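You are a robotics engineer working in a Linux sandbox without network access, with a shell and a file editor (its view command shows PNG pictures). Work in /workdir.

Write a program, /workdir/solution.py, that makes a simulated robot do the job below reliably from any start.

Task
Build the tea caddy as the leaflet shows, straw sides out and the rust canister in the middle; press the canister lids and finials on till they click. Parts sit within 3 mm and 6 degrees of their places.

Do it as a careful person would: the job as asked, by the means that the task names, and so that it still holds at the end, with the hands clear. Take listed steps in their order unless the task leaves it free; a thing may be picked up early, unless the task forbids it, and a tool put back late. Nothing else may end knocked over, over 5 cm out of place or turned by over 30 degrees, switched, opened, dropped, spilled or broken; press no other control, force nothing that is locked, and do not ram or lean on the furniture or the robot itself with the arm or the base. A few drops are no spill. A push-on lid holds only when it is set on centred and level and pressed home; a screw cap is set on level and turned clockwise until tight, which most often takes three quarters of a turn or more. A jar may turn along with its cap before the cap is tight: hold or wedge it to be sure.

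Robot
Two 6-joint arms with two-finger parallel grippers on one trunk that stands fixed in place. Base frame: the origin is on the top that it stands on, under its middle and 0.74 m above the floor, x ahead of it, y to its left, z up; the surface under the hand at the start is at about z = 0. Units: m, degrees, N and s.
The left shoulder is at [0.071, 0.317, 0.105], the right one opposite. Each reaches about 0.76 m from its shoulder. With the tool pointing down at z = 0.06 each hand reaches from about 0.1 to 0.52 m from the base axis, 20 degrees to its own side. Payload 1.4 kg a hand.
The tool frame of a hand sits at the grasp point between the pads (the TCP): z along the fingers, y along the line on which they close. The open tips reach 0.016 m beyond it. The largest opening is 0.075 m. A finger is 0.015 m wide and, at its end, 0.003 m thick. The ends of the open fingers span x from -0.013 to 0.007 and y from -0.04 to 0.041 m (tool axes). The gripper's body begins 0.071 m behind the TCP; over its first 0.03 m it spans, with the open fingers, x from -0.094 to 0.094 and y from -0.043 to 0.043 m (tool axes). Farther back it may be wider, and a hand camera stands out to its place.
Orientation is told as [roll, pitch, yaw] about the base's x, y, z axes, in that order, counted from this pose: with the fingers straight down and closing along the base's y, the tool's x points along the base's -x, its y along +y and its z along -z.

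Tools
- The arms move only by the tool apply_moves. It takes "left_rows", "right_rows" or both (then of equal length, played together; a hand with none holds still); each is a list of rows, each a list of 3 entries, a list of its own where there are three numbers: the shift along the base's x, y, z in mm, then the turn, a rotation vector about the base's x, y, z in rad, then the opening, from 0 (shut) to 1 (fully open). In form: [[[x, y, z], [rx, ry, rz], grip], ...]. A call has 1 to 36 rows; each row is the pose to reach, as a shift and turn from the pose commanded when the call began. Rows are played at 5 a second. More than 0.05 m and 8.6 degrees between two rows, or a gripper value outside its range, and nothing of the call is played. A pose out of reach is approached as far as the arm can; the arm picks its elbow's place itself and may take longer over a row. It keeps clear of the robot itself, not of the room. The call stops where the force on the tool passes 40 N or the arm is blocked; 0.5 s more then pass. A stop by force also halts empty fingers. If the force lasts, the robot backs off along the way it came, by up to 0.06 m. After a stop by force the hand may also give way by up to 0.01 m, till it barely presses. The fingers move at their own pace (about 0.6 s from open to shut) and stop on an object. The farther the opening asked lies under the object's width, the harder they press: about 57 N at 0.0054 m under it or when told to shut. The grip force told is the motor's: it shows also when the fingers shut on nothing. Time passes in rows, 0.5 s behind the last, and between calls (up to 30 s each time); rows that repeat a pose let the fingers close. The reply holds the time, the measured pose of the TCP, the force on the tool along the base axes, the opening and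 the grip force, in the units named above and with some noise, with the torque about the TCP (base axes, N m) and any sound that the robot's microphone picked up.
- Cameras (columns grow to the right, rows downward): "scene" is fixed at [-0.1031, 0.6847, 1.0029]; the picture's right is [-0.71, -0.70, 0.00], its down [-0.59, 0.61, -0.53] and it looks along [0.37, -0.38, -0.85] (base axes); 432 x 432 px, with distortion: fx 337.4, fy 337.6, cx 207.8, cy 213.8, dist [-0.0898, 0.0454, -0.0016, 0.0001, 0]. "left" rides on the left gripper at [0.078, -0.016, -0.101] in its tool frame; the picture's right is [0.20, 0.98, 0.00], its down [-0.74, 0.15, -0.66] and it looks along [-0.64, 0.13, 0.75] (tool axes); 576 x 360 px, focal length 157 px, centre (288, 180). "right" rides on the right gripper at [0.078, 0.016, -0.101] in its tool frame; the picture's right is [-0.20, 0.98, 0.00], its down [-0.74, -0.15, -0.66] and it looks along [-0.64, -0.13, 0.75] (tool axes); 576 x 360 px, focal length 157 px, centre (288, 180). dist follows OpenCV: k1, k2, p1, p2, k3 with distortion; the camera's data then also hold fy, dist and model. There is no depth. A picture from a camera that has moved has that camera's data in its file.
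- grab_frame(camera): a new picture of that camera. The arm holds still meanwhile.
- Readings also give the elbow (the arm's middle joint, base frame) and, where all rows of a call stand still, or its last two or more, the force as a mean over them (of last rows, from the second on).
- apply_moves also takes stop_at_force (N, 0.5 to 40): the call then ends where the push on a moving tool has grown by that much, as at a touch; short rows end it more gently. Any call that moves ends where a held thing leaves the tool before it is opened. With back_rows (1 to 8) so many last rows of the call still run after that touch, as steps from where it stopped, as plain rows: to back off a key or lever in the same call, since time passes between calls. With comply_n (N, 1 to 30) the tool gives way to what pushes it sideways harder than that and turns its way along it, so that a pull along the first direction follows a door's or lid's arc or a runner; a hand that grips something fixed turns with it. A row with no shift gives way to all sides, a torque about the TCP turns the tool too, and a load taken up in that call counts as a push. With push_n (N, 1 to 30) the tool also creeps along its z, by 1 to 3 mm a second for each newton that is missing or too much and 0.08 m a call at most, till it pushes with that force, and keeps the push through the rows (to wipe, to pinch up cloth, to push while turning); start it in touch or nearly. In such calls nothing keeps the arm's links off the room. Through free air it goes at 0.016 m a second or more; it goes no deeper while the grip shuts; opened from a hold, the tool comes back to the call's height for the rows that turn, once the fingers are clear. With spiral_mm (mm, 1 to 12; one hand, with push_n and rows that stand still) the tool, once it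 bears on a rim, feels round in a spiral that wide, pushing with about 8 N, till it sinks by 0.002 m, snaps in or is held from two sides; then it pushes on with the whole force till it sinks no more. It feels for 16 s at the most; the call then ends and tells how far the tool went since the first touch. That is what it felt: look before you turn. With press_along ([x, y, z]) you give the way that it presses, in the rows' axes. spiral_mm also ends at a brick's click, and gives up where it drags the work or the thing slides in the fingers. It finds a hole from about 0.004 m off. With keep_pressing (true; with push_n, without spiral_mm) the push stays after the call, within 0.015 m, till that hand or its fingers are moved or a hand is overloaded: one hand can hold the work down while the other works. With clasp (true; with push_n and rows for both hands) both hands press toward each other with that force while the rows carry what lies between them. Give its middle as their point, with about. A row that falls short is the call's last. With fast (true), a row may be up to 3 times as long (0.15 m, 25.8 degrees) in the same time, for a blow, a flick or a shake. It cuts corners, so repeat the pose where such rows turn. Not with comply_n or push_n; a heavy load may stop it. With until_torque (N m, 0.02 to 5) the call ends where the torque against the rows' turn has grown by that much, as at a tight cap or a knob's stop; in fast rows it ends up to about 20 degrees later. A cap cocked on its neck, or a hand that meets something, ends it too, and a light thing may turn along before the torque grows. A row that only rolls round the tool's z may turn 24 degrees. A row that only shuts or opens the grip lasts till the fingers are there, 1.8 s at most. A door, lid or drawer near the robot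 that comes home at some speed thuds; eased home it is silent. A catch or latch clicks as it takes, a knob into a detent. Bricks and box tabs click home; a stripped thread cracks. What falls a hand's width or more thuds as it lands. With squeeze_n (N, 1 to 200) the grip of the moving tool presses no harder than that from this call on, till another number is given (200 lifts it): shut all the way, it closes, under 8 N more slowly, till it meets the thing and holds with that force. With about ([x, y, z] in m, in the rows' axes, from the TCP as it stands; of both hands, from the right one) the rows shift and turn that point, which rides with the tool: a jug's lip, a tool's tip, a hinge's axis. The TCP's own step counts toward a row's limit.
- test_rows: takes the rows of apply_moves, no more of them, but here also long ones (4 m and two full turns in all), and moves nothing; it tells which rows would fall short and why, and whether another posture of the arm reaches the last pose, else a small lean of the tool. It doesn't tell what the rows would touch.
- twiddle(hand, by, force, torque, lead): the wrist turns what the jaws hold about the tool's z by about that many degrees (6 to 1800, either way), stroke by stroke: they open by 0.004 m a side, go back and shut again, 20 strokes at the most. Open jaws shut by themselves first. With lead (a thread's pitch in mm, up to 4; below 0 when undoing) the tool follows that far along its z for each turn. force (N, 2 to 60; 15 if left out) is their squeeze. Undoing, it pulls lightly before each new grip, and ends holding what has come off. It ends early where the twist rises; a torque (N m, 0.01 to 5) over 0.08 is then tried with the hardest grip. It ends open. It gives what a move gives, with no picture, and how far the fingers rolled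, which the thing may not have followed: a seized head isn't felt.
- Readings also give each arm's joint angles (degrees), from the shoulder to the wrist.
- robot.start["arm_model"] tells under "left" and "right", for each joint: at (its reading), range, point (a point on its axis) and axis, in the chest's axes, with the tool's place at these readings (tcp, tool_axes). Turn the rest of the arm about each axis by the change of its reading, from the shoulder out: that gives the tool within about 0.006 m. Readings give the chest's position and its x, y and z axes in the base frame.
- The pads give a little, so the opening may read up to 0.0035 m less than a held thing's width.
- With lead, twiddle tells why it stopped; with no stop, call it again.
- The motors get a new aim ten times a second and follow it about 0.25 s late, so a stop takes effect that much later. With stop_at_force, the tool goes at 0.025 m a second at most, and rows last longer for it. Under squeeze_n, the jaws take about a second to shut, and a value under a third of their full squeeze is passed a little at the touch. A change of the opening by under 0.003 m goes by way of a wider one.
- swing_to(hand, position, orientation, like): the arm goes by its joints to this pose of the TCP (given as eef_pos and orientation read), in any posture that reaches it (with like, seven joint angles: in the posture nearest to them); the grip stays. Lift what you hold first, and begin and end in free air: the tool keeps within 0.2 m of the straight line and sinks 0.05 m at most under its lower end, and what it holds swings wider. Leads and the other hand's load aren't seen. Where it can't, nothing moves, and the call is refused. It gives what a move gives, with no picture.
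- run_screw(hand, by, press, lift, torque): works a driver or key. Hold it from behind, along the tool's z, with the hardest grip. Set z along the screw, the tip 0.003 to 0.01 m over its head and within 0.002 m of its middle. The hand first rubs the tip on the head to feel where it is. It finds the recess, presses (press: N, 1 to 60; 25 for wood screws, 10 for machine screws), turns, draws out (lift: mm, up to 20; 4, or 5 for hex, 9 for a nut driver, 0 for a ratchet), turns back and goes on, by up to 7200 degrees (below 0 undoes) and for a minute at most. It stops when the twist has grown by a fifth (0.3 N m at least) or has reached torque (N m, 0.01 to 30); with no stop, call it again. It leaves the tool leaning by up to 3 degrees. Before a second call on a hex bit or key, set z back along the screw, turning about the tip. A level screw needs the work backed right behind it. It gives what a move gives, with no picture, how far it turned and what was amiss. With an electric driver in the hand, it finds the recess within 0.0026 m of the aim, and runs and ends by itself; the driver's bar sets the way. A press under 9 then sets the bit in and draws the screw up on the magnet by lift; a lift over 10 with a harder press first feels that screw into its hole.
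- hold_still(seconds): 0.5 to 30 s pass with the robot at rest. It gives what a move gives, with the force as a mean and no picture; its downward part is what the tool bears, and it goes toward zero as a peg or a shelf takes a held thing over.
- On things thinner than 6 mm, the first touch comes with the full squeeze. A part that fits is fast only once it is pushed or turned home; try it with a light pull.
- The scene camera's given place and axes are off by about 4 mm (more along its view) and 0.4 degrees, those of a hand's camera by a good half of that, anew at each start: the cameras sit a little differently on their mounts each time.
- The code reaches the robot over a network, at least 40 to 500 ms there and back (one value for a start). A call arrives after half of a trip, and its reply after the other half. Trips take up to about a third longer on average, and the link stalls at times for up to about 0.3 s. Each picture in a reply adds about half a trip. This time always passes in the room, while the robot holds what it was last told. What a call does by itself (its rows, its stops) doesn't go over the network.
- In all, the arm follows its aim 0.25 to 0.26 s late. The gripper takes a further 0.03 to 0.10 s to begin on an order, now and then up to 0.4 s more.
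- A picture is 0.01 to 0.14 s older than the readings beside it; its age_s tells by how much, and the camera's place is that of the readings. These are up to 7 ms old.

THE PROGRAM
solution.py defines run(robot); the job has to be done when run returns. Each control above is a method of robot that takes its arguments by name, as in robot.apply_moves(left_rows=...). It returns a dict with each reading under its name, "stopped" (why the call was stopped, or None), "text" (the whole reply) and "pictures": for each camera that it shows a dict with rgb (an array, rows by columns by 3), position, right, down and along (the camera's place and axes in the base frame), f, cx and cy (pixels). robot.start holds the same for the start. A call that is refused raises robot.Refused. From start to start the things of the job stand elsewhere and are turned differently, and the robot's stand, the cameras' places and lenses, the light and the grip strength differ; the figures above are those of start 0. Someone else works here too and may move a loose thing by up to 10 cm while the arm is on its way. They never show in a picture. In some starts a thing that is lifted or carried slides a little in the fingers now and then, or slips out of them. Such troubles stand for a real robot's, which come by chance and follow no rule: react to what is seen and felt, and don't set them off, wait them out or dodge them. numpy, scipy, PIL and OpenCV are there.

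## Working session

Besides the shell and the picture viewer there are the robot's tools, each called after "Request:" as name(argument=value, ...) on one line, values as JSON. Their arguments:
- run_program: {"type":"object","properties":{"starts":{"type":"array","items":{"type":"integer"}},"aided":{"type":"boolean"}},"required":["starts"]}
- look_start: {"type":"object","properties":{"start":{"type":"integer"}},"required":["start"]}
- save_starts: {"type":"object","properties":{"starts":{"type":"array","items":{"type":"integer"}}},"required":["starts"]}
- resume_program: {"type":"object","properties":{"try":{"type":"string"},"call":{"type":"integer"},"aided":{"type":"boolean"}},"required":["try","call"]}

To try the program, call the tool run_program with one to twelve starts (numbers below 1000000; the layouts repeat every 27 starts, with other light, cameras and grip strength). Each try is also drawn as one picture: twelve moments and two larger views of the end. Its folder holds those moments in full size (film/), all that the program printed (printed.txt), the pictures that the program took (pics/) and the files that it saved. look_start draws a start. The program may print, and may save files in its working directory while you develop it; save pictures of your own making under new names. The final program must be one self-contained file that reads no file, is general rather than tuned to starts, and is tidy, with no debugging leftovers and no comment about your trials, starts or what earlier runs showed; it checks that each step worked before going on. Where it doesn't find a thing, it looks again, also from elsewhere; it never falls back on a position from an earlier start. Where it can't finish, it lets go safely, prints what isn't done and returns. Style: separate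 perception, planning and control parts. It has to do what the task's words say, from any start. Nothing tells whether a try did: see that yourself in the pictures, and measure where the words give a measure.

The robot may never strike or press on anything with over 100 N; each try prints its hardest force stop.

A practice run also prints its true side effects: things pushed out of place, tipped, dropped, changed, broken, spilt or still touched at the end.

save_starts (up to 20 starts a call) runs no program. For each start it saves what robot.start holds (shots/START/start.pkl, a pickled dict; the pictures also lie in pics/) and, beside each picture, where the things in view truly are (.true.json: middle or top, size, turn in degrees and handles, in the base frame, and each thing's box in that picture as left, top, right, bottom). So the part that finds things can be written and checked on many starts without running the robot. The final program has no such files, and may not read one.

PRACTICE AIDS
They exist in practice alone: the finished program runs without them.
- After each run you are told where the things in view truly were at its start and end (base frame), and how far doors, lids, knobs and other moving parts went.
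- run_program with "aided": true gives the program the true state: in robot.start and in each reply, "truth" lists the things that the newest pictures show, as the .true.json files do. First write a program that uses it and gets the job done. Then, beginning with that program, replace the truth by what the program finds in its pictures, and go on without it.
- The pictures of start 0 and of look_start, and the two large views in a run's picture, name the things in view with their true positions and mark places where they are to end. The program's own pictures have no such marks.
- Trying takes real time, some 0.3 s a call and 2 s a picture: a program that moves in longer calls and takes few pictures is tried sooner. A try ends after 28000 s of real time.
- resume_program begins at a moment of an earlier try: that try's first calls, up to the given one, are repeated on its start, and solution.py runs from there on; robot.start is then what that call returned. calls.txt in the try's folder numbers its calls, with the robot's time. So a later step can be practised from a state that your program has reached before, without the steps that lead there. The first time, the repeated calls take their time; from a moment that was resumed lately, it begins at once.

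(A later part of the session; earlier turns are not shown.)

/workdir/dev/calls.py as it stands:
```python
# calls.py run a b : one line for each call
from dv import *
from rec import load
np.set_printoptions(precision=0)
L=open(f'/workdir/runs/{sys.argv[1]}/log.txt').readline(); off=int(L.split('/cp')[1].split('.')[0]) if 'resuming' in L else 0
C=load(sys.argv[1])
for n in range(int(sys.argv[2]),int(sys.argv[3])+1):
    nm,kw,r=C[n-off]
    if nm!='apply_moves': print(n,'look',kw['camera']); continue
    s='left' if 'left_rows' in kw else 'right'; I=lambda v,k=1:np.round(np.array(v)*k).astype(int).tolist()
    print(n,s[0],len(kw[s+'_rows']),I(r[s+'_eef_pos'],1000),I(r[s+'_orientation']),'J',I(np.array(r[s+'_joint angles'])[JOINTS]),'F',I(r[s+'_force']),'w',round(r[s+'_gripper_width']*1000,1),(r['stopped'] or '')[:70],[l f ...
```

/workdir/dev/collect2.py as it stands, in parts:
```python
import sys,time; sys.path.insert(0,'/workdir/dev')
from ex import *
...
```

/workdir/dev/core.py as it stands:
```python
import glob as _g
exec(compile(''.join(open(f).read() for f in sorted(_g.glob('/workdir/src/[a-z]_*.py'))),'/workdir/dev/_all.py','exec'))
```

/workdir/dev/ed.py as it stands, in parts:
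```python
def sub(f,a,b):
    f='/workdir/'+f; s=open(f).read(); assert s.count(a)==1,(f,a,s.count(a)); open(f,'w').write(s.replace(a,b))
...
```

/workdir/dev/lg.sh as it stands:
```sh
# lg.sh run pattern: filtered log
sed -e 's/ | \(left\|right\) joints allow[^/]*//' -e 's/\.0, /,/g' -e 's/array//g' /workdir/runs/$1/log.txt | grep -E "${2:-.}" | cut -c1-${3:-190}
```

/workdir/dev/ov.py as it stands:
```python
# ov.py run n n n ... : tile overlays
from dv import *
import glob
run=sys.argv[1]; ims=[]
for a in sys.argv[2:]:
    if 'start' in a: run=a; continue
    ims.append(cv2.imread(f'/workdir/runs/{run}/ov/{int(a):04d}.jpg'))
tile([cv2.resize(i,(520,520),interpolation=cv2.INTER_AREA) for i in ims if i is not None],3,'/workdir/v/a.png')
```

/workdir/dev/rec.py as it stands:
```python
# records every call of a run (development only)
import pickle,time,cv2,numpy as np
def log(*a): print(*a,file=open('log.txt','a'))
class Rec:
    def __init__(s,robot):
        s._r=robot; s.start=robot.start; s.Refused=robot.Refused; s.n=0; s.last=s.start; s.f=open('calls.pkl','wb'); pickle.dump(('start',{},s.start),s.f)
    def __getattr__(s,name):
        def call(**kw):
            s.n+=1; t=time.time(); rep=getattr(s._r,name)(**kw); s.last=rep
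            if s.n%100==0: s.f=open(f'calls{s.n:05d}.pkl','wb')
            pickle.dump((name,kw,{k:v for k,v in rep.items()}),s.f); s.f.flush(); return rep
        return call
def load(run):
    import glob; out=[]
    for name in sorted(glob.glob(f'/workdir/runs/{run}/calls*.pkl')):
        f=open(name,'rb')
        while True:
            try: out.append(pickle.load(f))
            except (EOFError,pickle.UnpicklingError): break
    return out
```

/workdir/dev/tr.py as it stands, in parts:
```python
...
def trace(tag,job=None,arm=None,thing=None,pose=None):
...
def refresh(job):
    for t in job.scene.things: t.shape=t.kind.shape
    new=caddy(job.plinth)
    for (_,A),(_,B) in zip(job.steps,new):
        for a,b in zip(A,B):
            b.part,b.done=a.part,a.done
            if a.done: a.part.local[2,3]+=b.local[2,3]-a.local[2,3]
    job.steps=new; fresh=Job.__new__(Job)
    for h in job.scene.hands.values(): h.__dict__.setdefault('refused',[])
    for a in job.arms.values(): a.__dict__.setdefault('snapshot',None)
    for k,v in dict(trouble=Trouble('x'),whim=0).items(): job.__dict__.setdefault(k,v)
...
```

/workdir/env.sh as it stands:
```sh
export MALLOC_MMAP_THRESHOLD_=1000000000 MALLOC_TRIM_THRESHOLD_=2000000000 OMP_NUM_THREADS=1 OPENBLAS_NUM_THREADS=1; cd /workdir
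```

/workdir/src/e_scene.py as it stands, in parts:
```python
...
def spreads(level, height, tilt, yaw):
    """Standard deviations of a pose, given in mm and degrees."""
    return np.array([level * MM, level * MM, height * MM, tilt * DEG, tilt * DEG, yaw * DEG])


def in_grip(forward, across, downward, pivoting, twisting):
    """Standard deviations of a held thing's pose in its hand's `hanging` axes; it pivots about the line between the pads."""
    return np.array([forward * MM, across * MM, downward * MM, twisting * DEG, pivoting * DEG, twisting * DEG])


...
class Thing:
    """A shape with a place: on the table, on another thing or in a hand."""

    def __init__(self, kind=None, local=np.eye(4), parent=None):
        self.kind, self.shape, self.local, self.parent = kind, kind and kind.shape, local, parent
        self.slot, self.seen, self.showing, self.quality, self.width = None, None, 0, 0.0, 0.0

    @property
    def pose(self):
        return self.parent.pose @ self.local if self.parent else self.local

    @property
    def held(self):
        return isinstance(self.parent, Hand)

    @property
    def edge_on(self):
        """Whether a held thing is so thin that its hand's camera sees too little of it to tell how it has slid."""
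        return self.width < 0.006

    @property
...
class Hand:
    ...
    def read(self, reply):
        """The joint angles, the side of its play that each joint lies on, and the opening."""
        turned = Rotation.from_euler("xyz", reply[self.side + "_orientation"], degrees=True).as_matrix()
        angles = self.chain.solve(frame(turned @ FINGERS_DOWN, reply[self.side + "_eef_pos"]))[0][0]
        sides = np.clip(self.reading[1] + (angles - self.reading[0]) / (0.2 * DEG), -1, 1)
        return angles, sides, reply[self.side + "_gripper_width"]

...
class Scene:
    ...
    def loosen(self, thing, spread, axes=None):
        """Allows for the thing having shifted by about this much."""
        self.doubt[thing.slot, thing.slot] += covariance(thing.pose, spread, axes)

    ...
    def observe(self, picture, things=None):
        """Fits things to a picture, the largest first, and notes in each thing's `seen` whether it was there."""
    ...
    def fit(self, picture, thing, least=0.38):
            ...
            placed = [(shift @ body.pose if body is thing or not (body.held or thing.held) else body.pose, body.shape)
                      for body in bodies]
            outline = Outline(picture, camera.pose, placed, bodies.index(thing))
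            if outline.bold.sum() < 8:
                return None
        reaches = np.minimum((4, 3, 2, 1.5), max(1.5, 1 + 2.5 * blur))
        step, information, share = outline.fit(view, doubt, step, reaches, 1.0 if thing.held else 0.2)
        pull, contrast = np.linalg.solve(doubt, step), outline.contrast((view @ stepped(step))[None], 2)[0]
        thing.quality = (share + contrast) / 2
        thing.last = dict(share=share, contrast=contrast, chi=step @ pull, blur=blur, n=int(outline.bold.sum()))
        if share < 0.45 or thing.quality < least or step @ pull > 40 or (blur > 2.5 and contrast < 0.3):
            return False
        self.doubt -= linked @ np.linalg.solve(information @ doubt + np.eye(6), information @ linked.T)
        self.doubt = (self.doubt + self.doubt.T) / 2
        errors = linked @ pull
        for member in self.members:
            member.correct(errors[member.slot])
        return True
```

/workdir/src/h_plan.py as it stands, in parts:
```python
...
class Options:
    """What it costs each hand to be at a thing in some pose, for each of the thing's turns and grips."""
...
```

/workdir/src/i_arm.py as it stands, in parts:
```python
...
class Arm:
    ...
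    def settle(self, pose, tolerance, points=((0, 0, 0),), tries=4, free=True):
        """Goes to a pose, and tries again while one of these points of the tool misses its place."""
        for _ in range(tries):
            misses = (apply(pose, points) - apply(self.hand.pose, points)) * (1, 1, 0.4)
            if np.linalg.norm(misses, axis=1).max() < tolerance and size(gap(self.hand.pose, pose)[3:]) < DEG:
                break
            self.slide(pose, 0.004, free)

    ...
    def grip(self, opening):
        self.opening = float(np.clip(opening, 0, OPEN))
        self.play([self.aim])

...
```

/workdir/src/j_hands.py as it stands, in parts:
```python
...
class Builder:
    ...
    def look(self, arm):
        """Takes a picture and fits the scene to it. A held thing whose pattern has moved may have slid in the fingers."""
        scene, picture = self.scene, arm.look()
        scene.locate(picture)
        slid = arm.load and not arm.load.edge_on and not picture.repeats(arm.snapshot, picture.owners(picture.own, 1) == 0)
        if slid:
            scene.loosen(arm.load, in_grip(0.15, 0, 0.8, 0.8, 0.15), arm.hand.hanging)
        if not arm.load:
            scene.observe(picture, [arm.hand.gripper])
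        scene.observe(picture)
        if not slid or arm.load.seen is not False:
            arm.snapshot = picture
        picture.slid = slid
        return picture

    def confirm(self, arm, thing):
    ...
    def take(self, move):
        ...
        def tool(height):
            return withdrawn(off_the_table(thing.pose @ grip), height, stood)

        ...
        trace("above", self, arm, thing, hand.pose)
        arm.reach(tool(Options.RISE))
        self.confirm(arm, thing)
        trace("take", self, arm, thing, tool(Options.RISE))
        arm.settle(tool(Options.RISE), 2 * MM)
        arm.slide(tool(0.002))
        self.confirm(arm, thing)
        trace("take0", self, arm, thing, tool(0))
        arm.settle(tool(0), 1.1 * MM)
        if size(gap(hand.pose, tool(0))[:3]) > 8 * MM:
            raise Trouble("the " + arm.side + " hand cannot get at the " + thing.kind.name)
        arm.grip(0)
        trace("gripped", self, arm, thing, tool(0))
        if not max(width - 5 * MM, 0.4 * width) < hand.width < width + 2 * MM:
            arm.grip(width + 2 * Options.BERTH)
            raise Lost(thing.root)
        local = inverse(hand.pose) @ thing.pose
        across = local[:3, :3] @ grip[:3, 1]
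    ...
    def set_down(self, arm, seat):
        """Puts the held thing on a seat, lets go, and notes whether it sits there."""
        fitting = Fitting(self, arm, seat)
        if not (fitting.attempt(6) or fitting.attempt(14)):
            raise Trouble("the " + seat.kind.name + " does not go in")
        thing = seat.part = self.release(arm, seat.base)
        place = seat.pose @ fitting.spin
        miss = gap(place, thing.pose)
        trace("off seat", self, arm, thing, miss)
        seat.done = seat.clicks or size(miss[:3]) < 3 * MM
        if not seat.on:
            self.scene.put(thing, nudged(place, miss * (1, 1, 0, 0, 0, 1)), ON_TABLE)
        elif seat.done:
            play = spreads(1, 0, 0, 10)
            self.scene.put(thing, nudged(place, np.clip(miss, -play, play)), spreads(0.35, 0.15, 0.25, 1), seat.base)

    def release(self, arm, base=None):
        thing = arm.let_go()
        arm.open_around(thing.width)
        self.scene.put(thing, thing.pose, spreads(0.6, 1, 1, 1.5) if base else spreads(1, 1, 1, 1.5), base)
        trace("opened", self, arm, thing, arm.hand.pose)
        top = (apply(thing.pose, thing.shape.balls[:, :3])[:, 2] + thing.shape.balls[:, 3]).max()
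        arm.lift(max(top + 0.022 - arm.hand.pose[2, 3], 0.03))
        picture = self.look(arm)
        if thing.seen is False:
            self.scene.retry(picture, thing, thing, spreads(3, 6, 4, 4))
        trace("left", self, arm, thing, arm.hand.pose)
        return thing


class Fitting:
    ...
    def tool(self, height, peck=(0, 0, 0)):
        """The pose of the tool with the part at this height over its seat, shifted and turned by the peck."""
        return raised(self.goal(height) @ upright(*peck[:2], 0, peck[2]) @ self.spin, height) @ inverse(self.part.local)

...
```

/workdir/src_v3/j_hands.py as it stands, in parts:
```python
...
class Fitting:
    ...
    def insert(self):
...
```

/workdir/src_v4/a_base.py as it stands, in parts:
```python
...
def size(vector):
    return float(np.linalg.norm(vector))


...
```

View /workdir/v/a.png

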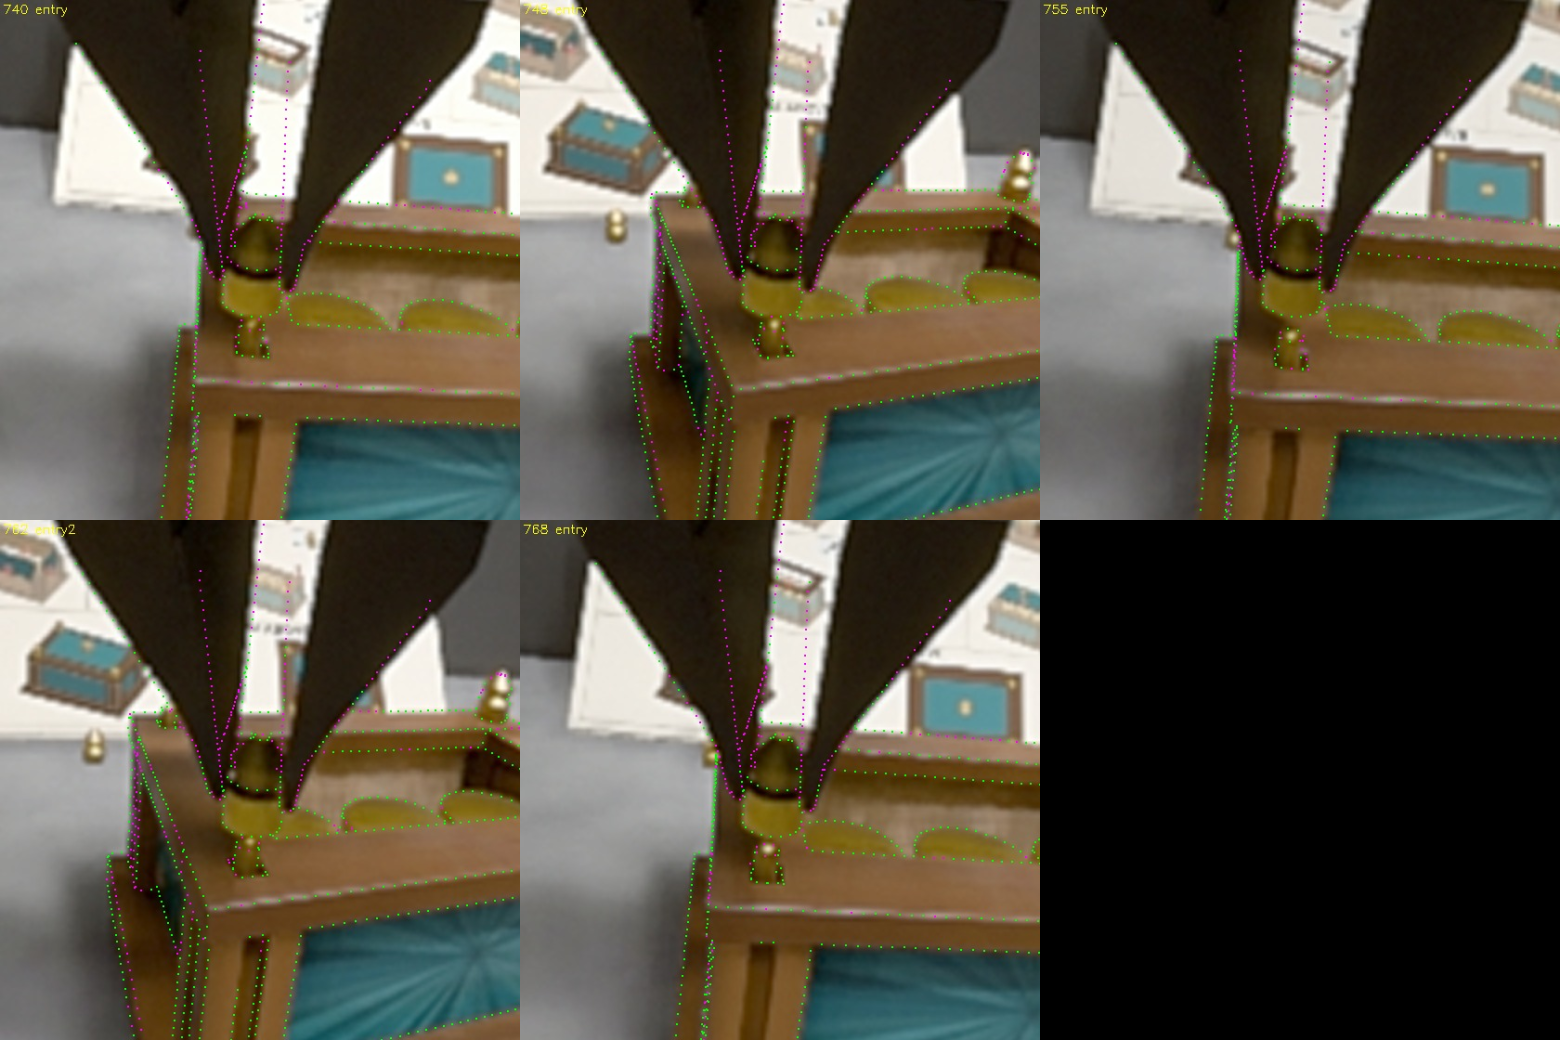

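```bash
cd /workdir; . env.sh; bash dev/lg.sh 023_start38 . 200 | awk '$1>=712 && $1<=734 || ($1>=920 && $1<=932)'  | cut -c1-185; python dev/ov.py 023_start38 $(bash dev/lg.sh 023_start38 'take0|lifted|take ' | awk '$1>=712 && $1<=734{print $1}' | head -3) 947 952 955; python dev/calls.py 023_start38 718 727
```

```text
712 press 0   err [-1.6  0.7  0.9 -0.1 -0.0 -0.1] F [ 1 -1 -1] w 13.7
713 seated    err [-1.9 -0.1  0.8 -0.2  0.0 -0.2] F [ 1 -1 -1] w 13.7 seen True 0.64/0.28/0/n22 in [ 2.8 -0.1 16.9] sd [0.6 0.2 0.4] pl True
714 opened    err [0.0 0.0 0.0 0.0 0.0 0.0] F [ 0 -1  0] w 21.6
716 left      err [0.0 0.0 0.0 0.0 0.0 0.0] F [ 0 -1 -2] w 21.6 seen True 0.94/0.59/0/n35
716 off seat [-1.9 -0.2  1.2 -0.1  0.2 -0.2]
719 above     err [0.0 0.0 0.0 0.0 0.0 0.0] F [ 3 -3  2] w 28.5 seen True 1.00/1.00/0/n30
721 take      err [-1.4 -0.2  0.5 -0.3 -0.2 -0.3] F [ 3 -4  1] w 28.5 seen True 0.89/0.89/1/n37
723 take0     err [-2.0  0.1  4.2 -0.3 -0.2  0.2] F [-7  3 -2] w 28.5 seen True 0.64/0.81/3/n42
725 gripped   err [ 1.3 -0.7  5.0 -0.1 -0.3 -0.2] F [-4  3  1] w 13.5
728 lifted    err [0.0 0.0 0.0 0.0 0.0 0.0] F [-9  6 -3] w 13.4 seen True 0.62/0.70/14/n29 in [ 7.1 -0.0 21.3] sd [0.5 0.6 0.5] pl None
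730 above     err [0.0 0.0 0.0 0.0 0.0 0.0] F [1 0 1] w 13.4 seen True 0.85/0.57/1/n27 Sin [ 6.7 -0.1 20.8] sd [0.6 0.2 0.3] pl True
733 entry     err [-0.2  0.6  0.9  0.0  0.1  0.2] F [-1  1 -2] w 13.4 seen True 0.71/0.52/0/n28 in [ 6.7 -0.2 20.8] sd [0.6 0.2 0.3] pl True
734 entry2    err [-0.2  0.2  0.1  0.1 -0.2 -0.1] F [1 2 2] w 13.4
920 opened    err [0.0 0.0 0.0 0.0 0.0 0.0] F [ 0  1 -1] w 21.6
922 left      err [0.0 0.0 0.0 0.0 0.0 0.0] F [-2  0 -2] w 21.6 seen True 0.90/0.83/0/n30
922 off seat [-1.5  0.2  0.5  0.0  0.5 -0.3]
925 above     err [0.0 0.0 0.0 0.0 0.0 0.0] F [-2  0 -1] w 28.5 seen True 0.46/0.74/1/n28
927 take      err [-3.1 -1.2 -2.3 -0.0  0.7  0.0] F [4 0 0] w 28.5 seen True 0.62/0.91/2/n37
932 take0     err [ 0.2 -0.3  3.3  0.0 -0.1 -0.1] F [ 0 -1  0] w 28.5 seen True 0.62/0.71/2/n32
718 l 1 [555, -11, 147] [0, -45, -31] J [32, 42, 51, 41, 91, 1] F [3, -3, 2] w 28.5  
719 look left
720 l 4 [556, -12, 70] [0, -35, -31] J [32, 54, 42, 49, 91, 1] F [3, -4, 1] w 28.5  
721 look left
722 l 5 [571, -22, 39] [0, -35, -31] J [32, 62, 36, 48, 91, 1] F [-7, 3, -2] w 28.5  
723 look left
724 l 2 [572, -21, 36] [0, -34, -32] J [32, 63, 33, 50, 91, 1] F [-8, 4, -2] w 28.5  
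725 l 1 [574, -22, 40] [0, -35, -32] J [32, 63, 32, 50, 91, 1] F [-4, 3, 1] w 13.5  
726 l 3 [573, -21, 38] [0, -34, -32] J [32, 65, 28, 53, 91, 1] F [10, -6, 1] w 13.5  
727 l 4 [562, -15, 52] [0, -33, -32] J [32, 61, 32, 54, 91, 1] F [-9, 6, -3] w 13.4  
```

View /workdir/v/a.png

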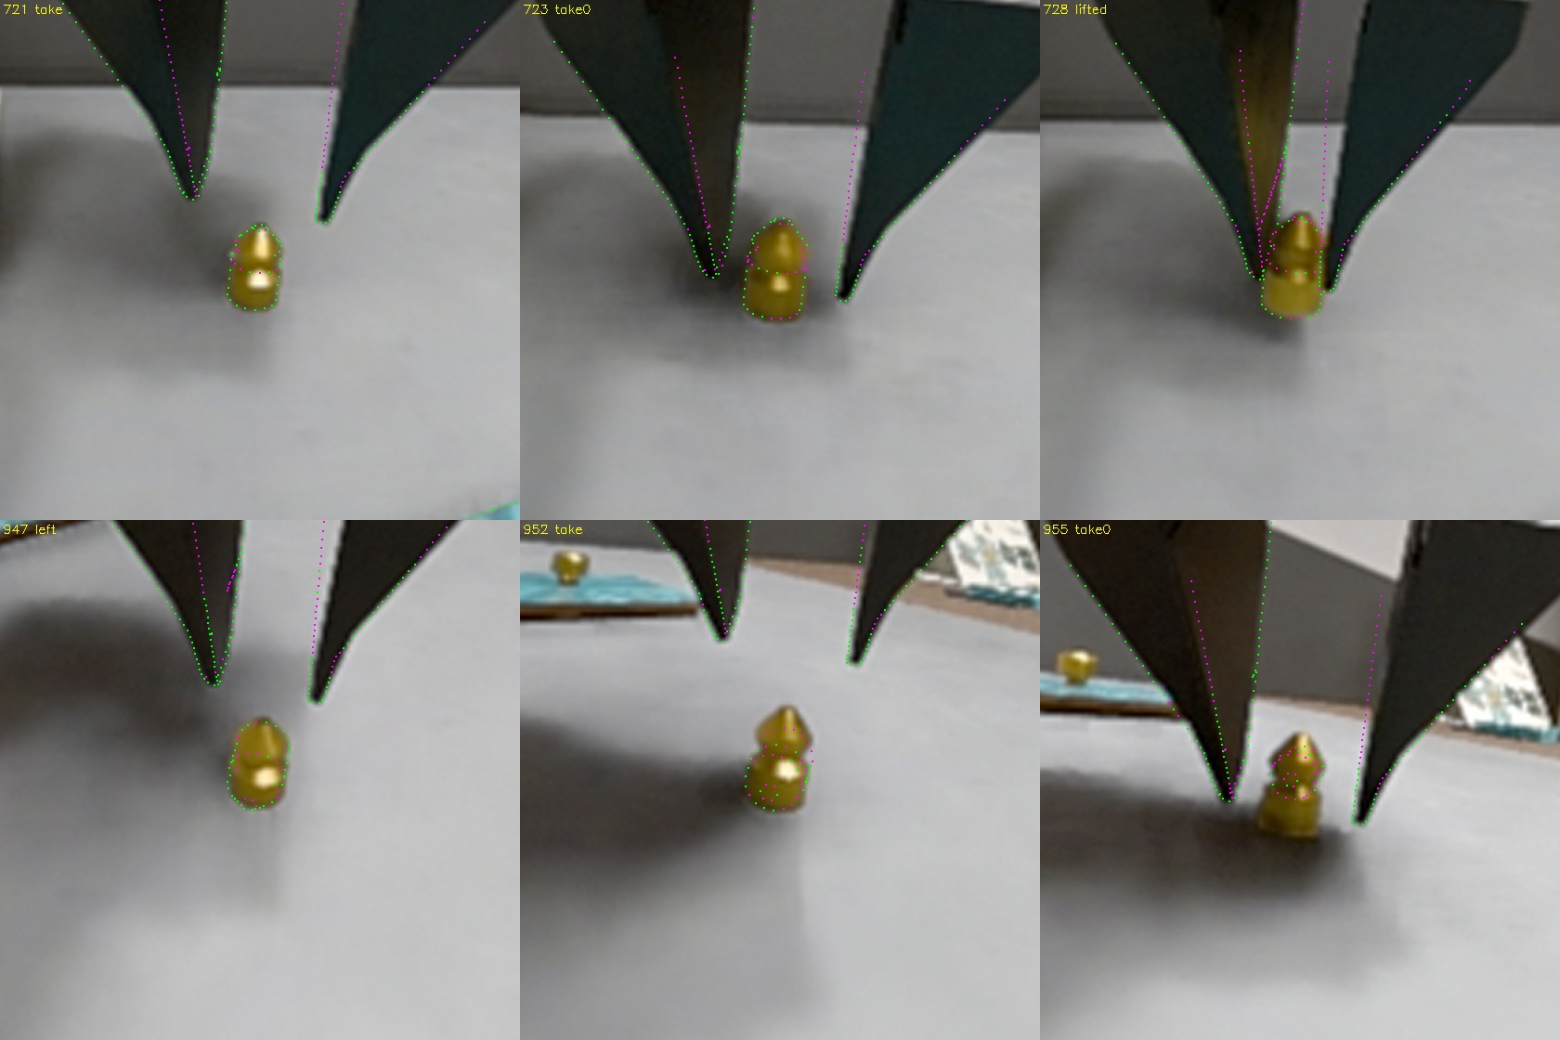

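```bash
cd /workdir; . env.sh; ls runs/023_start38 | head -20; bash dev/lg.sh 023_start38 '^move.*finial'; python dev/ov.py 023_start38 925 927 932 937 939 944; grep -i finial runs/023_start38/*.txt | grep -v '^runs/023_start38/log' | head; cat src/f_find.py
```

```text
calls.pkl
calls.txt
calls00100.pkl
calls00200.pkl
calls00300.pkl
calls00400.pkl
calls00500.pkl
calls00600.pkl
calls00700.pkl
calls00800.pkl
calls00900.pkl
calls01000.pkl
cp1014.key
cp1014.pkl
cp113.key
cp113.pkl
cp138.key
cp138.pkl
cp192.key
cp192.pkl
move ('left', 'finial', ([264,130, -0.0]), 'to', ([373,190, 88.0]), '', 'cost 2.2 lean 5')
move ('left', 'finial', ([530,596, -0.0]), 'to', ([273,184, 88.0]), '', 'cost 5.2 lean 25')
move ('left', 'finial', ([567, -5, -0.0]), 'to', ([263,343, 88.0]), '', 'cost 7.1 lean 30')
move ('left', 'finial', ([160, 37,  0.0]), 'to', ([264,344, 88.0]), '', 'cost 2.7 lean 5')
move ('left', 'finial', ([535,374,  6.0]), 'to', ([225, 50,  7.0]), 'relay', 'cost 16.9 lean 70')
move ('left', 'finial', ([225, 51,  7.0]), 'to', ([363,350, 88.0]), '', 'cost 11.9 lean 45')
move ('left', 'finial', ([221, 58,  0.0]), 'to', ([363,350, 88.0]), '', 'cost 1.4 lean 5')


# =============================================================================
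# Perception: finding things whose place is not known
# =============================================================================

class Search:
    """Looks for shapes in pictures, leaving out the pixels that known things account for."""

    def __init__(self, pictures, known=(), low=(-0.05, -0.45), high=(0.85, 0.9)):
        self.low, self.span = np.array(low), np.subtract(high, low)
        self.placed, self.views, self.doubtful = [], [], []
        for picture in pictures:
            grid = np.stack(np.meshgrid(*(np.arange(0.5, n, 2) for n in picture.extent)), -1)
            rays = picture.rays(grid).reshape(-1, 3) @ picture.camera[:3, :3].T
            self.views.append((picture, rays, (picture.image.sum(-1) > 43).astype(np.float32)))
            self.mask(self.views[-1], picture.own)
        self.account_for([(thing.pose, thing.shape) for thing in known])

    @staticmethod
    def mask(view, placed):
        picture, rays, free = view
        hidden = (cast(picture.camera[:3, 3], rays, placed)[3] >= 0).reshape(picture.extent[::-1] // 2).astype(np.uint8)
        hidden = cv2.resize(hidden, tuple(picture.extent), interpolation=cv2.INTER_NEAREST)
        free[cv2.dilate(hidden, np.ones((3, 3))) > 0] = 0

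    def account_for(self, placed):
        self.placed += placed
        for view in self.views:
            self.mask(view, placed)

    def plan(self, images, height, cell):
        """What the pictures agree on in a level plane, seen from above."""
        total, weight, cells = 0, 0, np.ceil(self.span / cell).astype(int)
        x, y = np.meshgrid(*(low + cell * np.arange(n, dtype=np.float32) for low, n in zip(self.low, cells)))
        plane = np.array([[cell, 0, self.low[0]], [0, cell, self.low[1]], [0, 0, height], [0, 0, 1]])
        for (picture, _, free), image in zip(self.views, images):
            lens = np.array([[picture.focal, 0, picture.middle[0]], [0, picture.focal, picture.middle[1]], [0, 0, 1]])
            warped = cv2.warpPerspective(np.dstack([image * free, free]), lens @ inverse(picture.camera)[:3] @ plane,
                                         tuple(cells), flags=cv2.INTER_LINEAR | cv2.WARP_INVERSE_MAP)
            offsets = [np.float32(c - eye) for c, eye in zip((x, y, height), picture.camera[:3, 3])]
            ahead = sum(offset * float(axis) for offset, axis in zip(offsets, picture.camera[:3, 2]))
            near = (ahead > 0.02) * 0.09 / np.maximum(sum(offset ** 2 for offset in offsets), 0.04)
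            total, weight = total + near * warped[..., 0], weight + near * warped[..., 1]
        return (total / (weight + 0.1)).astype(np.float32)

    def guesses(self, shape, rest, count, floor=0.0):
        """The poses where the shape's cross-sections best match what is seen, with their scores."""
        cell = max(0.0025, shape.radius / 40)
        images = [picture.likeness(rest.stuffs or {solid.stuff for solid in shape.solids}) for picture, _, _ in self.views]
        plans = [self.plan(images, floor + level, cell) for level in rest.levels]
        reach = int((shape.radius + size(apply(rest.pose, shape.centre)[:2])) / cell + 5)
        grid = np.stack(np.meshgrid(*[np.arange(-reach, reach + 1) * cell] * 2), -1)
        scores = np.zeros((len(rest.yaws), *plans[0].shape), np.float32)
        for score, yaw in zip(scores, rest.yaws):
            for level, plan in zip(rest.levels, plans):
                local = apply(inverse(upright(yaw=yaw) @ rest.pose), np.dstack([grid, np.full(grid.shape[:2], level)]))
                distance = np.min([solid.distance(local) for solid in shape.solids], 0) / cell
                inside, around = distance < 0.45, (distance > 1.6) & (distance < 4.4)
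                kernel = (inside / inside.sum() - around / around.sum()) / len(plans)
                score += cv2.filter2D(plan, -1, kernel.astype(np.float32), borderType=cv2.BORDER_CONSTANT)
        best, yaws, found = scores.max(0), scores.argmax(0), []
        while len(found) < count and best.max() > 0.1:
            row, column = np.unravel_index(best.argmax(), best.shape)
            place = self.low + cell * np.array([column, row])
            found.append((float(best.max()), upright(*place, floor, rest.yaws[yaws[row, column]]) @ rest.pose))
            cv2.circle(best, (int(column), int(row)), int(np.clip(0.6 * shape.radius, 0.012, 0.04) / cell), 0, -1)
        return found

    def test(self, shape, pose, spread):
        """Settles a guess on the nearest pictures. Gives how well its edges show there, and the better pose."""
        sights = []
        for picture, _, _ in sorted(self.views, key=lambda view: size(view[0].camera[:3, 3] - pose[:3, 3])):
            view = inverse(picture.camera) @ pose
            spot = apply(view, shape.centre)
            if len(sights) < 5 and picture.shows(spot, -0.9 * shape.radius / size(spot) * picture.focal):
                outline = Outline(picture, picture.camera, [(pose, shape)] + self.placed + picture.own, 0)
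                sights += [(outline, view)] if outline.bold.sum() >= 8 else []
        if len(sights) < min(2, len(self.views)):
            return 0.0, pose
        doubt = covariance(pose, spread)
        step, score = grope(sights, doubt, max(outline.blur(view, doubt) for outline, view in sights), 300)
        return score, pose @ stepped(step)

    def candidates(self, kind, rests, count, floor=0.0):
        """Tested guesses for a kind of thing, as (score, kind, pose)."""
        found, radius = [], kind.shape.radius
        for rest in rests:
            twist = min(np.diff(rest.yaws)[0] / DEG, 0.4 / radius) if len(rest.yaws) > 1 else 0.1
            for _, guess in self.guesses(kind.shape, rest, count, floor):
                score, pose = self.test(kind.shape, guess, spreads(radius / MM / 25 + 2.5, 0.5, 0.3, twist))
                found.append((score, kind, pose))
        return found

    def share_out(self, wanted):
        """Finds the wanted kinds (one entry for each thing), which compete for what is seen. Gives (kind, pose) pairs."""
        wanted, found = list(wanted), []
        for least, fallen, spare in ((0.62, False, 3), (0.55, True, 5), (0.42, True, 10)):
            tested = [candidate for kind in dict.fromkeys(wanted) for candidate in
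                      self.candidates(kind, kind.rests if fallen else kind.rests[:1], wanted.count(kind) + spare)]
            self.tested = tested
            self.doubtful = []
            for score, kind, pose in sorted(tested, key=lambda candidate: -candidate[0]):
                if kind in wanted and not overlaps(pose, kind.shape, self.placed):
                    if score < least * kind.clarity:
                        self.doubtful.append(pose[:2, 3])
                        continue
                    wanted.remove(kind)
                    found.append((kind, pose))
                    self.scores = getattr(self, "scores", []) + [score]
                    self.account_for([(pose, kind.shape)])
        return found


def piled(root, pile):
    """A kind for a thing with others riding on it. Whoever moved it is taken to have turned it by less than a right angle."""
    yaws = yaw_of(root.pose) / DEG + np.arange(-80, 81, 5)
    shape = as_one([(inverse(root.pose) @ thing.pose, thing.shape) for thing in pile])
    rests = [Rest([15], yaws)] + [Rest([63], yaws, stuffs={PAPER})] * (root.kind is RACKS)
    return Kind(root.kind.name, shape, rests[::-1], clarity=0.7)


def share_seen(pictures, things, thing, part, stuff):
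    """What share of the part of a thing that should be of one stuff has the hue of another."""
    points, found = apply(thing.pose, thing.shape.balls[:, :3]), []
    for picture in pictures:
        eye, spots = picture.camera[:3, 3], apply(inverse(picture.camera), points)
        _, stuffs, _, owner = cast(eye, unit(points - eye), [(other.pose, other.shape) for other in things] + picture.own)
        chosen = picture.shows(spots) & (stuffs == part) & (owner == things.index(thing))
        tints = sample(picture.tint, picture.project(spots))[chosen, :2]
        found += list(tints @ unit(TINTS[stuff, :2]) > 0.94 * np.hypot(np.linalg.norm(tints, axis=1), 0.04))
    return sum(found) / (len(found) + 20)


def room_around(pose, shape, placed):
    """The least distance between a shape and others."""
    points, least = apply(pose, shape.balls[:, :3]), 1.0
    for other_pose, other in placed:
        if size(apply(pose, shape.centre) - apply(other_pose, other.centre)) < shape.radius + other.radius + 0.06:
            local = apply(inverse(other_pose), points)
            least = min(least, *((solid.distance(local) - shape.balls[:, 3]).min() for solid in other.hull))
    return least


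def overlaps(pose, shape, placed):
    return room_around(pose, shape, placed) < -8 * MM


def wall_beyond(pictures, start):
    """Follows the table along the x axis of a pose to where it turns dark. Gives the pose there, or None."""
    steps = np.arange(0, 0.6, 0.005)
    points, total, count = apply(start, [[(x, y, 0) for y in np.linspace(-0.1, 0.1, 9)] for x in steps]), 0, 0
    for picture in pictures:
        spots = apply(inverse(picture.camera), points)
        rays = unit(points - picture.camera[:3, 3]).reshape(-1, 3)
        free = picture.shows(spots) & (cast(picture.camera[:3, 3], rays, picture.own)[3] < 0).reshape(len(steps), -1)
        total, count = total + (free * sample(picture.image, picture.project(spots)).mean(-1)).sum(1), count + free.sum(1)
    light = total / np.maximum(count, 1)
    lit = np.flatnonzero(light > 0.6 * np.percentile(light, 90))
    if len(lit) and (count[lit[-1]:] > 0).sum() > 8:
        return start @ upright(steps[lit[-1]])
    return None
```

View /workdir/v/a.png

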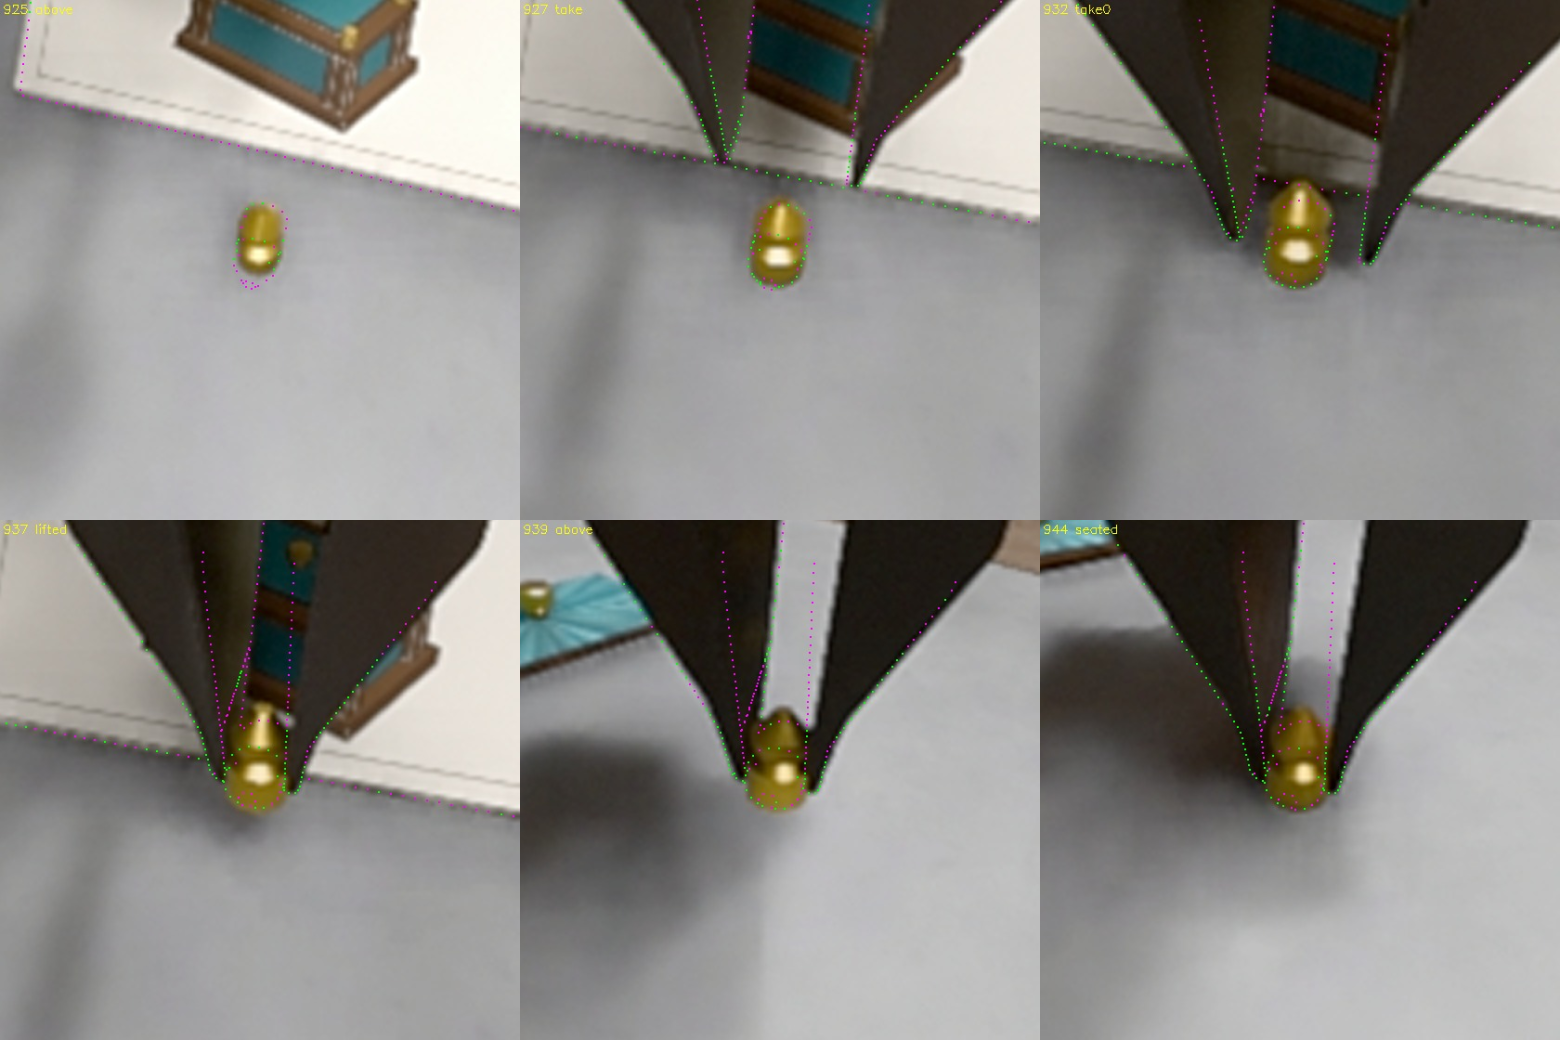

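```bash
cd /workdir; . env.sh; cp -r src src_v5; cat > /tmp/e.py <<'EOF'
import sys; sys.path.insert(0,'/workdir/dev')
from ed import *
sub('f_find','''                found.append((score, kind, pose))
        return found

    def share_out''','''                found.append((score - 0.15 * (rest is not kind.rests[0]), kind, pose))
        return found

    def share_out''')
sub('f_find','"""Tested guesses for a kind of thing, as (score, kind, pose)."""','"""Tested guesses for a kind of thing, as (score, kind, pose). It is less likely to have fallen over than to stand."""')
sub('e_scene','self.slot, self.seen, self.showing, self.quality, self.width = None, None, 0, 0.0, 0.0',
 'self.slot, self.seen, self.showing, self.quality, self.surprise, self.width = None, None, 0, 0.0, 0.0, 0.0')
sub('e_scene','thing.quality = (share + contrast) / 2','thing.quality, thing.surprise = (share + contrast) / 2, step @ pull')
sub('e_scene','or step @ pull > 40 or','or thing.surprise > 40 or')
sub('j_hands','''        scene.observe(picture)
        if not slid or''','''        scene.observe(picture)
        if slid and arm.load.seen and arm.load.surprise > 6:
            scene.loosen(arm.load, in_grip(0.4, 0, 3, 3, 0.3), arm.hand.hanging)
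            scene.fit(picture, arm.load, arm.load.quality - 0.03)
            trace("slid far")
        if not slid or''')
sub('j_hands','''        arm.settle(tool(0), 1.1 * MM)
        if size''','''        for berth in (Options.BERTH, Options.GAP):
            arm.grip(width + 2 * berth)
            arm.settle(tool(0), 1.1 * MM, tries=3)
        if size''')
sub('j_hands','''        thing = seat.part = self.release(arm, seat.base)
        place = seat.pose @ fitting.spin
        miss = gap(place, thing.pose)
        trace("off seat", self, arm, thing, miss)
        seat.done = seat.clicks or size(miss[:3]) < 3 * MM
''','''        thing = seat.part = self.release(arm, seat.base, seat.deep)
        place = seat.pose @ fitting.spin
        miss = gap(place, thing.pose)
        trace("off seat", self, arm, thing, miss)
        seat.done = seat.clicks or (miss[2] if seat.deep else size(miss[:3])) < 3 * MM
''')
sub('j_hands','''    def release(self, arm, base=None):
''','''    def release(self, arm, base=None, guided=False):
        """Opens the fingers, draws them off and looks where the thing is. A guided thing cannot have moved sideways."""
''')
sub('j_hands','spreads(3, 6, 4, 4))','spreads(0.3, 6, 1, 1) if guided else spreads(3, 6, 4, 4))')
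sub('h_plan','''    @property
    def hover(self):''','''    @property
    def deep(self):
        return self.hover > 0.02

    @property
    def hover(self):''')
EOF
cat dev/ed.py; python /tmp/e.py; sed -i 's/    for t in job.scene.things: t.shape=t.kind.shape/    for t in job.scene.things: t.shape=t.kind.shape; t.__dict__.setdefault("surprise",0)/' dev/tr.py; for r in runs/0[12]*; do grep -H -E 'not where it was' $r/log.txt 2>/dev/null; done
```

```text
def sub(f,a,b):
    f='/workdir/'+f; s=open(f).read(); assert s.count(a)==1,(f,a,s.count(a)); open(f,'w').write(s.replace(a,b))
def cut(f,a,b,new=''):
    """replace from a up to (not including) b"""
    f='/workdir/'+f; s=open(f).read(); assert s.count(a)==1,(f,a,s.count(a)); i=s.index(a); j=s.index(b,i+1) if b else len(s); open(f,'w').write(s[:i]+new+s[j:])
runs/013_start1/log.txt:31 TROUBLE the teal canister is not where it was
runs/013_start3/log.txt:170 TROUBLE the canister lid is not where it was
runs/014_start0/log.txt:338 TROUBLE the post is not where it was
runs/017_start6/log.txt:524 TROUBLE the rack is not where it was
runs/017_start6/log.txt:560 TROUBLE the plinth is not where it was
runs/017_start6/log.txt:578 TROUBLE the long panel is not where it was
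runs/019_start32/log.txt:139 TROUBLE the plinth is not where it was
runs/019_start32/log.txt:911 TROUBLE the post is not where it was
runs/019_start45/log.txt:230 TROUBLE the canister lid is not where it was
runs/019_start50/log.txt:545 TROUBLE the plinth is not where it was
runs/019_start56/log.txt:34 TROUBLE the teal canister is not where it was
runs/019_start56/log.txt:96 TROUBLE the golden canister is not where it was
runs/019_start56/log.txt:528 TROUBLE the plinth is not where it was
runs/019_start56/log.txt:540 TROUBLE the plinth is not where it was
runs/019_start56/log.txt:549 TROUBLE the plinth is not where it was
runs/019_start56/log.txt:558 TROUBLE the plinth is not where it was
runs/019_start56/log.txt:567 TROUBLE the plinth is not where it was
runs/019_start56/log.txt:569 TROUBLE the collar is not where it was
runs/022_start62/log.txt:520 TROUBLE the collar is not where it was
runs/022_start64/log.txt:221 TROUBLE the canister lid is not where it was
runs/022_start65/log.txt:84 TROUBLE the golden canister is not where it was
runs/022_start72/log.txt:255 TROUBLE the canister lid is not where it was
runs/023_start38/log.txt:959 TROUBLE the finial is not where it wasTraceback (most recent call last):
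  File "/tmp/e.py", line 3, in <module>
    sub('f_find','''                found.append((score, kind, pose))
    ~~~^^^^^^^^^^^^^^^^^^^^^^^^^^^^^^^^^^^^^^^^^^^^^^^^^^^^^^^^^^^^^^
            return found
            ^^^^^^^^^^^^
    ...<3 lines>...
    
    
        def share_out''')
        ^^^^^^^^^^^^^^^^^
  File "/workdir/dev/ed.py", line 2, in sub
    f='/workdir/'+f; s=open(f).read(); assert s.count(a)==1,(f,a,s.count(a)); open(f,'w').write(s.replace(a,b))
                       ~~~~^^^
FileNotFoundError: [Errno 2] No such file or directory: '/workdir/f_find'
```

```bash
cd /workdir; . env.sh; sed -i "s#f='/workdir/'+f;#f='/workdir/'+(f if '.' in f else 'src/'+f+'.py');#" dev/ed.py; python - <<'EOF'
s=open('/tmp/e.py').read()
s=s.replace('''        for berth in (Options.BERTH, Options.GAP):
            arm.grip(width + 2 * berth)
            arm.settle(tool(0), 1.1 * MM, tries=3)
''','''        arm.settle(tool(0), 1.1 * MM)
        arm.grip(width + 2 * Options.GAP)
        arm.settle(tool(0), 1.1 * MM, tries=2)
''')
open('/tmp/e.py','w').write(s)
EOF
python /tmp/e.py; for x in "017_start6 560 580" "019_start56 500 570" "022_start62 510 525"; do set -- $x; echo $x; bash dev/lg.sh $1 . 170 | awk -v a=$2 -v b=$3 '$1>=a && $1<=b'|grep -vE 'bare|shifted' | tail -12; done; python dev/calls.py 022_start62 512 520; python dev/calls.py 017_start6 570 578
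```

```text
017_start6 560 580
560 TROUBLE the plinth is not where it was
566 found again plinth at [327.1 362.2  -0.2] from [315.0 211.6]
566 TROUBLE the long panel is held so that it cannot be put in
568 above     err [0.0 0.0 0.0 0.0 0.0 0.0] F [1 0 0] w 3.9 seen True 0.97/0.50/0/n100 in [ 2.3 -0.2 57.5] sd [1.2 0.4 0.9] pl False miss canister lid,post,teal canister,
572 press 0   err [ 0.3  1.5  2.7  0.2 -0.1 -0.0] F [-3  0 -2] w 3.9
573 seated    err [-0.1  2.3  2.9  0.1 -0.1 -0.1] F [-3  0 -2] w 3.9 seen True 0.95/0.45/0/n99 in [ 2.1 -0.2 57.6] sd [1.2 0.4 0.9] pl False miss plinth,canister lid,post
574 opened    err [0.0 0.0 0.0 0.0 0.0 0.0] F [2 0 0] w 12.1
576 left      err [0.0 0.0 0.0 0.0 0.0 0.0] F [ 0  0 -1] w 12.1 seen False 0.16/-0.14/30/n176 miss long panel,plinth,canister lid,post,post,teal canister,rust canister
576 off seat [-0.1  2.3  2.9  0.1 -0.1 -0.1]
578 TROUBLE the long panel is not where it was
019_start56 500 570
528 TROUBLE the plinth is not where it was
535 found again plinth at [231.3 227.4   0.7] from [231.1 227.5]
537 above     err [0.0 0.0 0.0 0.0 0.0 0.0] F [ 1 -1  0] w 25.1 seen True 0.86/0.69/0/n306 in [  0.3 -51.2  18.4] sd [0.2 0.3 0.3] pl True miss canister lid,canister lid,
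540 TROUBLE the plinth is not where it was
547 found again plinth at [231.7 228.4   0.0] from [231.0 227.5]
549 TROUBLE the plinth is not where it was
556 found again plinth at [231.8 228.1   0.0] from [231.0 227.0]
558 TROUBLE the plinth is not where it was
565 found again plinth at [231.4 227.2   0.2] from [231.1 227.5]
567 TROUBLE the plinth is not where it was
569 halted stopped in row 21 (left hand): the held thing left the tool; the commanded pose is now the measured one False
569 TROUBLE the collar is not where it was
022_start62 510 525
511 take      err [ 0.5  2.2 -2.7  0.4 -0.0 -0.1] F [ 1 -3  1] w 40.2 seen True 0.93/0.80/1/n469
514 take0     err [ 1.0  0.2  2.7 -0.4 -0.3 -0.1] F [1 0 1] w 40.2 seen True 0.92/0.70/1/n584
516 gripped   err [ 0.2  0.2  1.8 -0.3 -0.0 -0.2] F [-1  3  0] w 24.9
519 lifted    err [0.0 0.0 0.0 0.0 0.0 0.0] F [ 2 -6  0] w 24.9 seen True 0.78/0.62/1/n502 Sin [ 1.7 50.8 20.7] sd [0.6 0.4 0.5] pl None
520 halted stopped in row 9 (left hand): the held thing left the tool; the commanded pose is now the measured one False
520 TROUBLE the collar is not where it was
512 l 1 [213, -116, 59] [-2, -8, -82] J [70, 44, 57, 71, 87, -12] F [-2, 7, -1] w 40.2  
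513 l 5 [214, -122, 25] [-1, -8, -82] J [70, 46, 62, 64, 87, -12] F [1, 0, 1] w 40.2  
514 look left
515 l 1 [213, -122, 25] [-2, -8, -82] J [70, 46, 62, 64, 87, -12] F [-1, -1, 0] w 40.2  
516 l 1 [213, -122, 24] [-2, -8, -82] J [70, 46, 62, 64, 87, -12] F [-1, 3, 0] w 24.9  
517 l 2 [213, -121, 30] [-2, -7, -82] J [70, 46, 61, 66, 87, -12] F [-1, 2, -2] w 24.9  
518 l 4 [213, -116, 45] [-2, -7, -81] J [70, 45, 59, 70, 87, -12] F [2, -6, 0] w 24.9  
519 look left
520 l 21 [232, -65, 128] [-2, -9, -59] J [64, 32, 61, 78, 89, 5] F [-2, 4, -2] w 0.1 stopped in row 9 (left hand): the held thing left the tool; the comman Traceback (most recent call last):
  File "/workdir/dev/calls.py", line 8, in <module>
    nm,kw,r=C[n-off]
            ~^^^^^^^
IndexError: list index out of range
```

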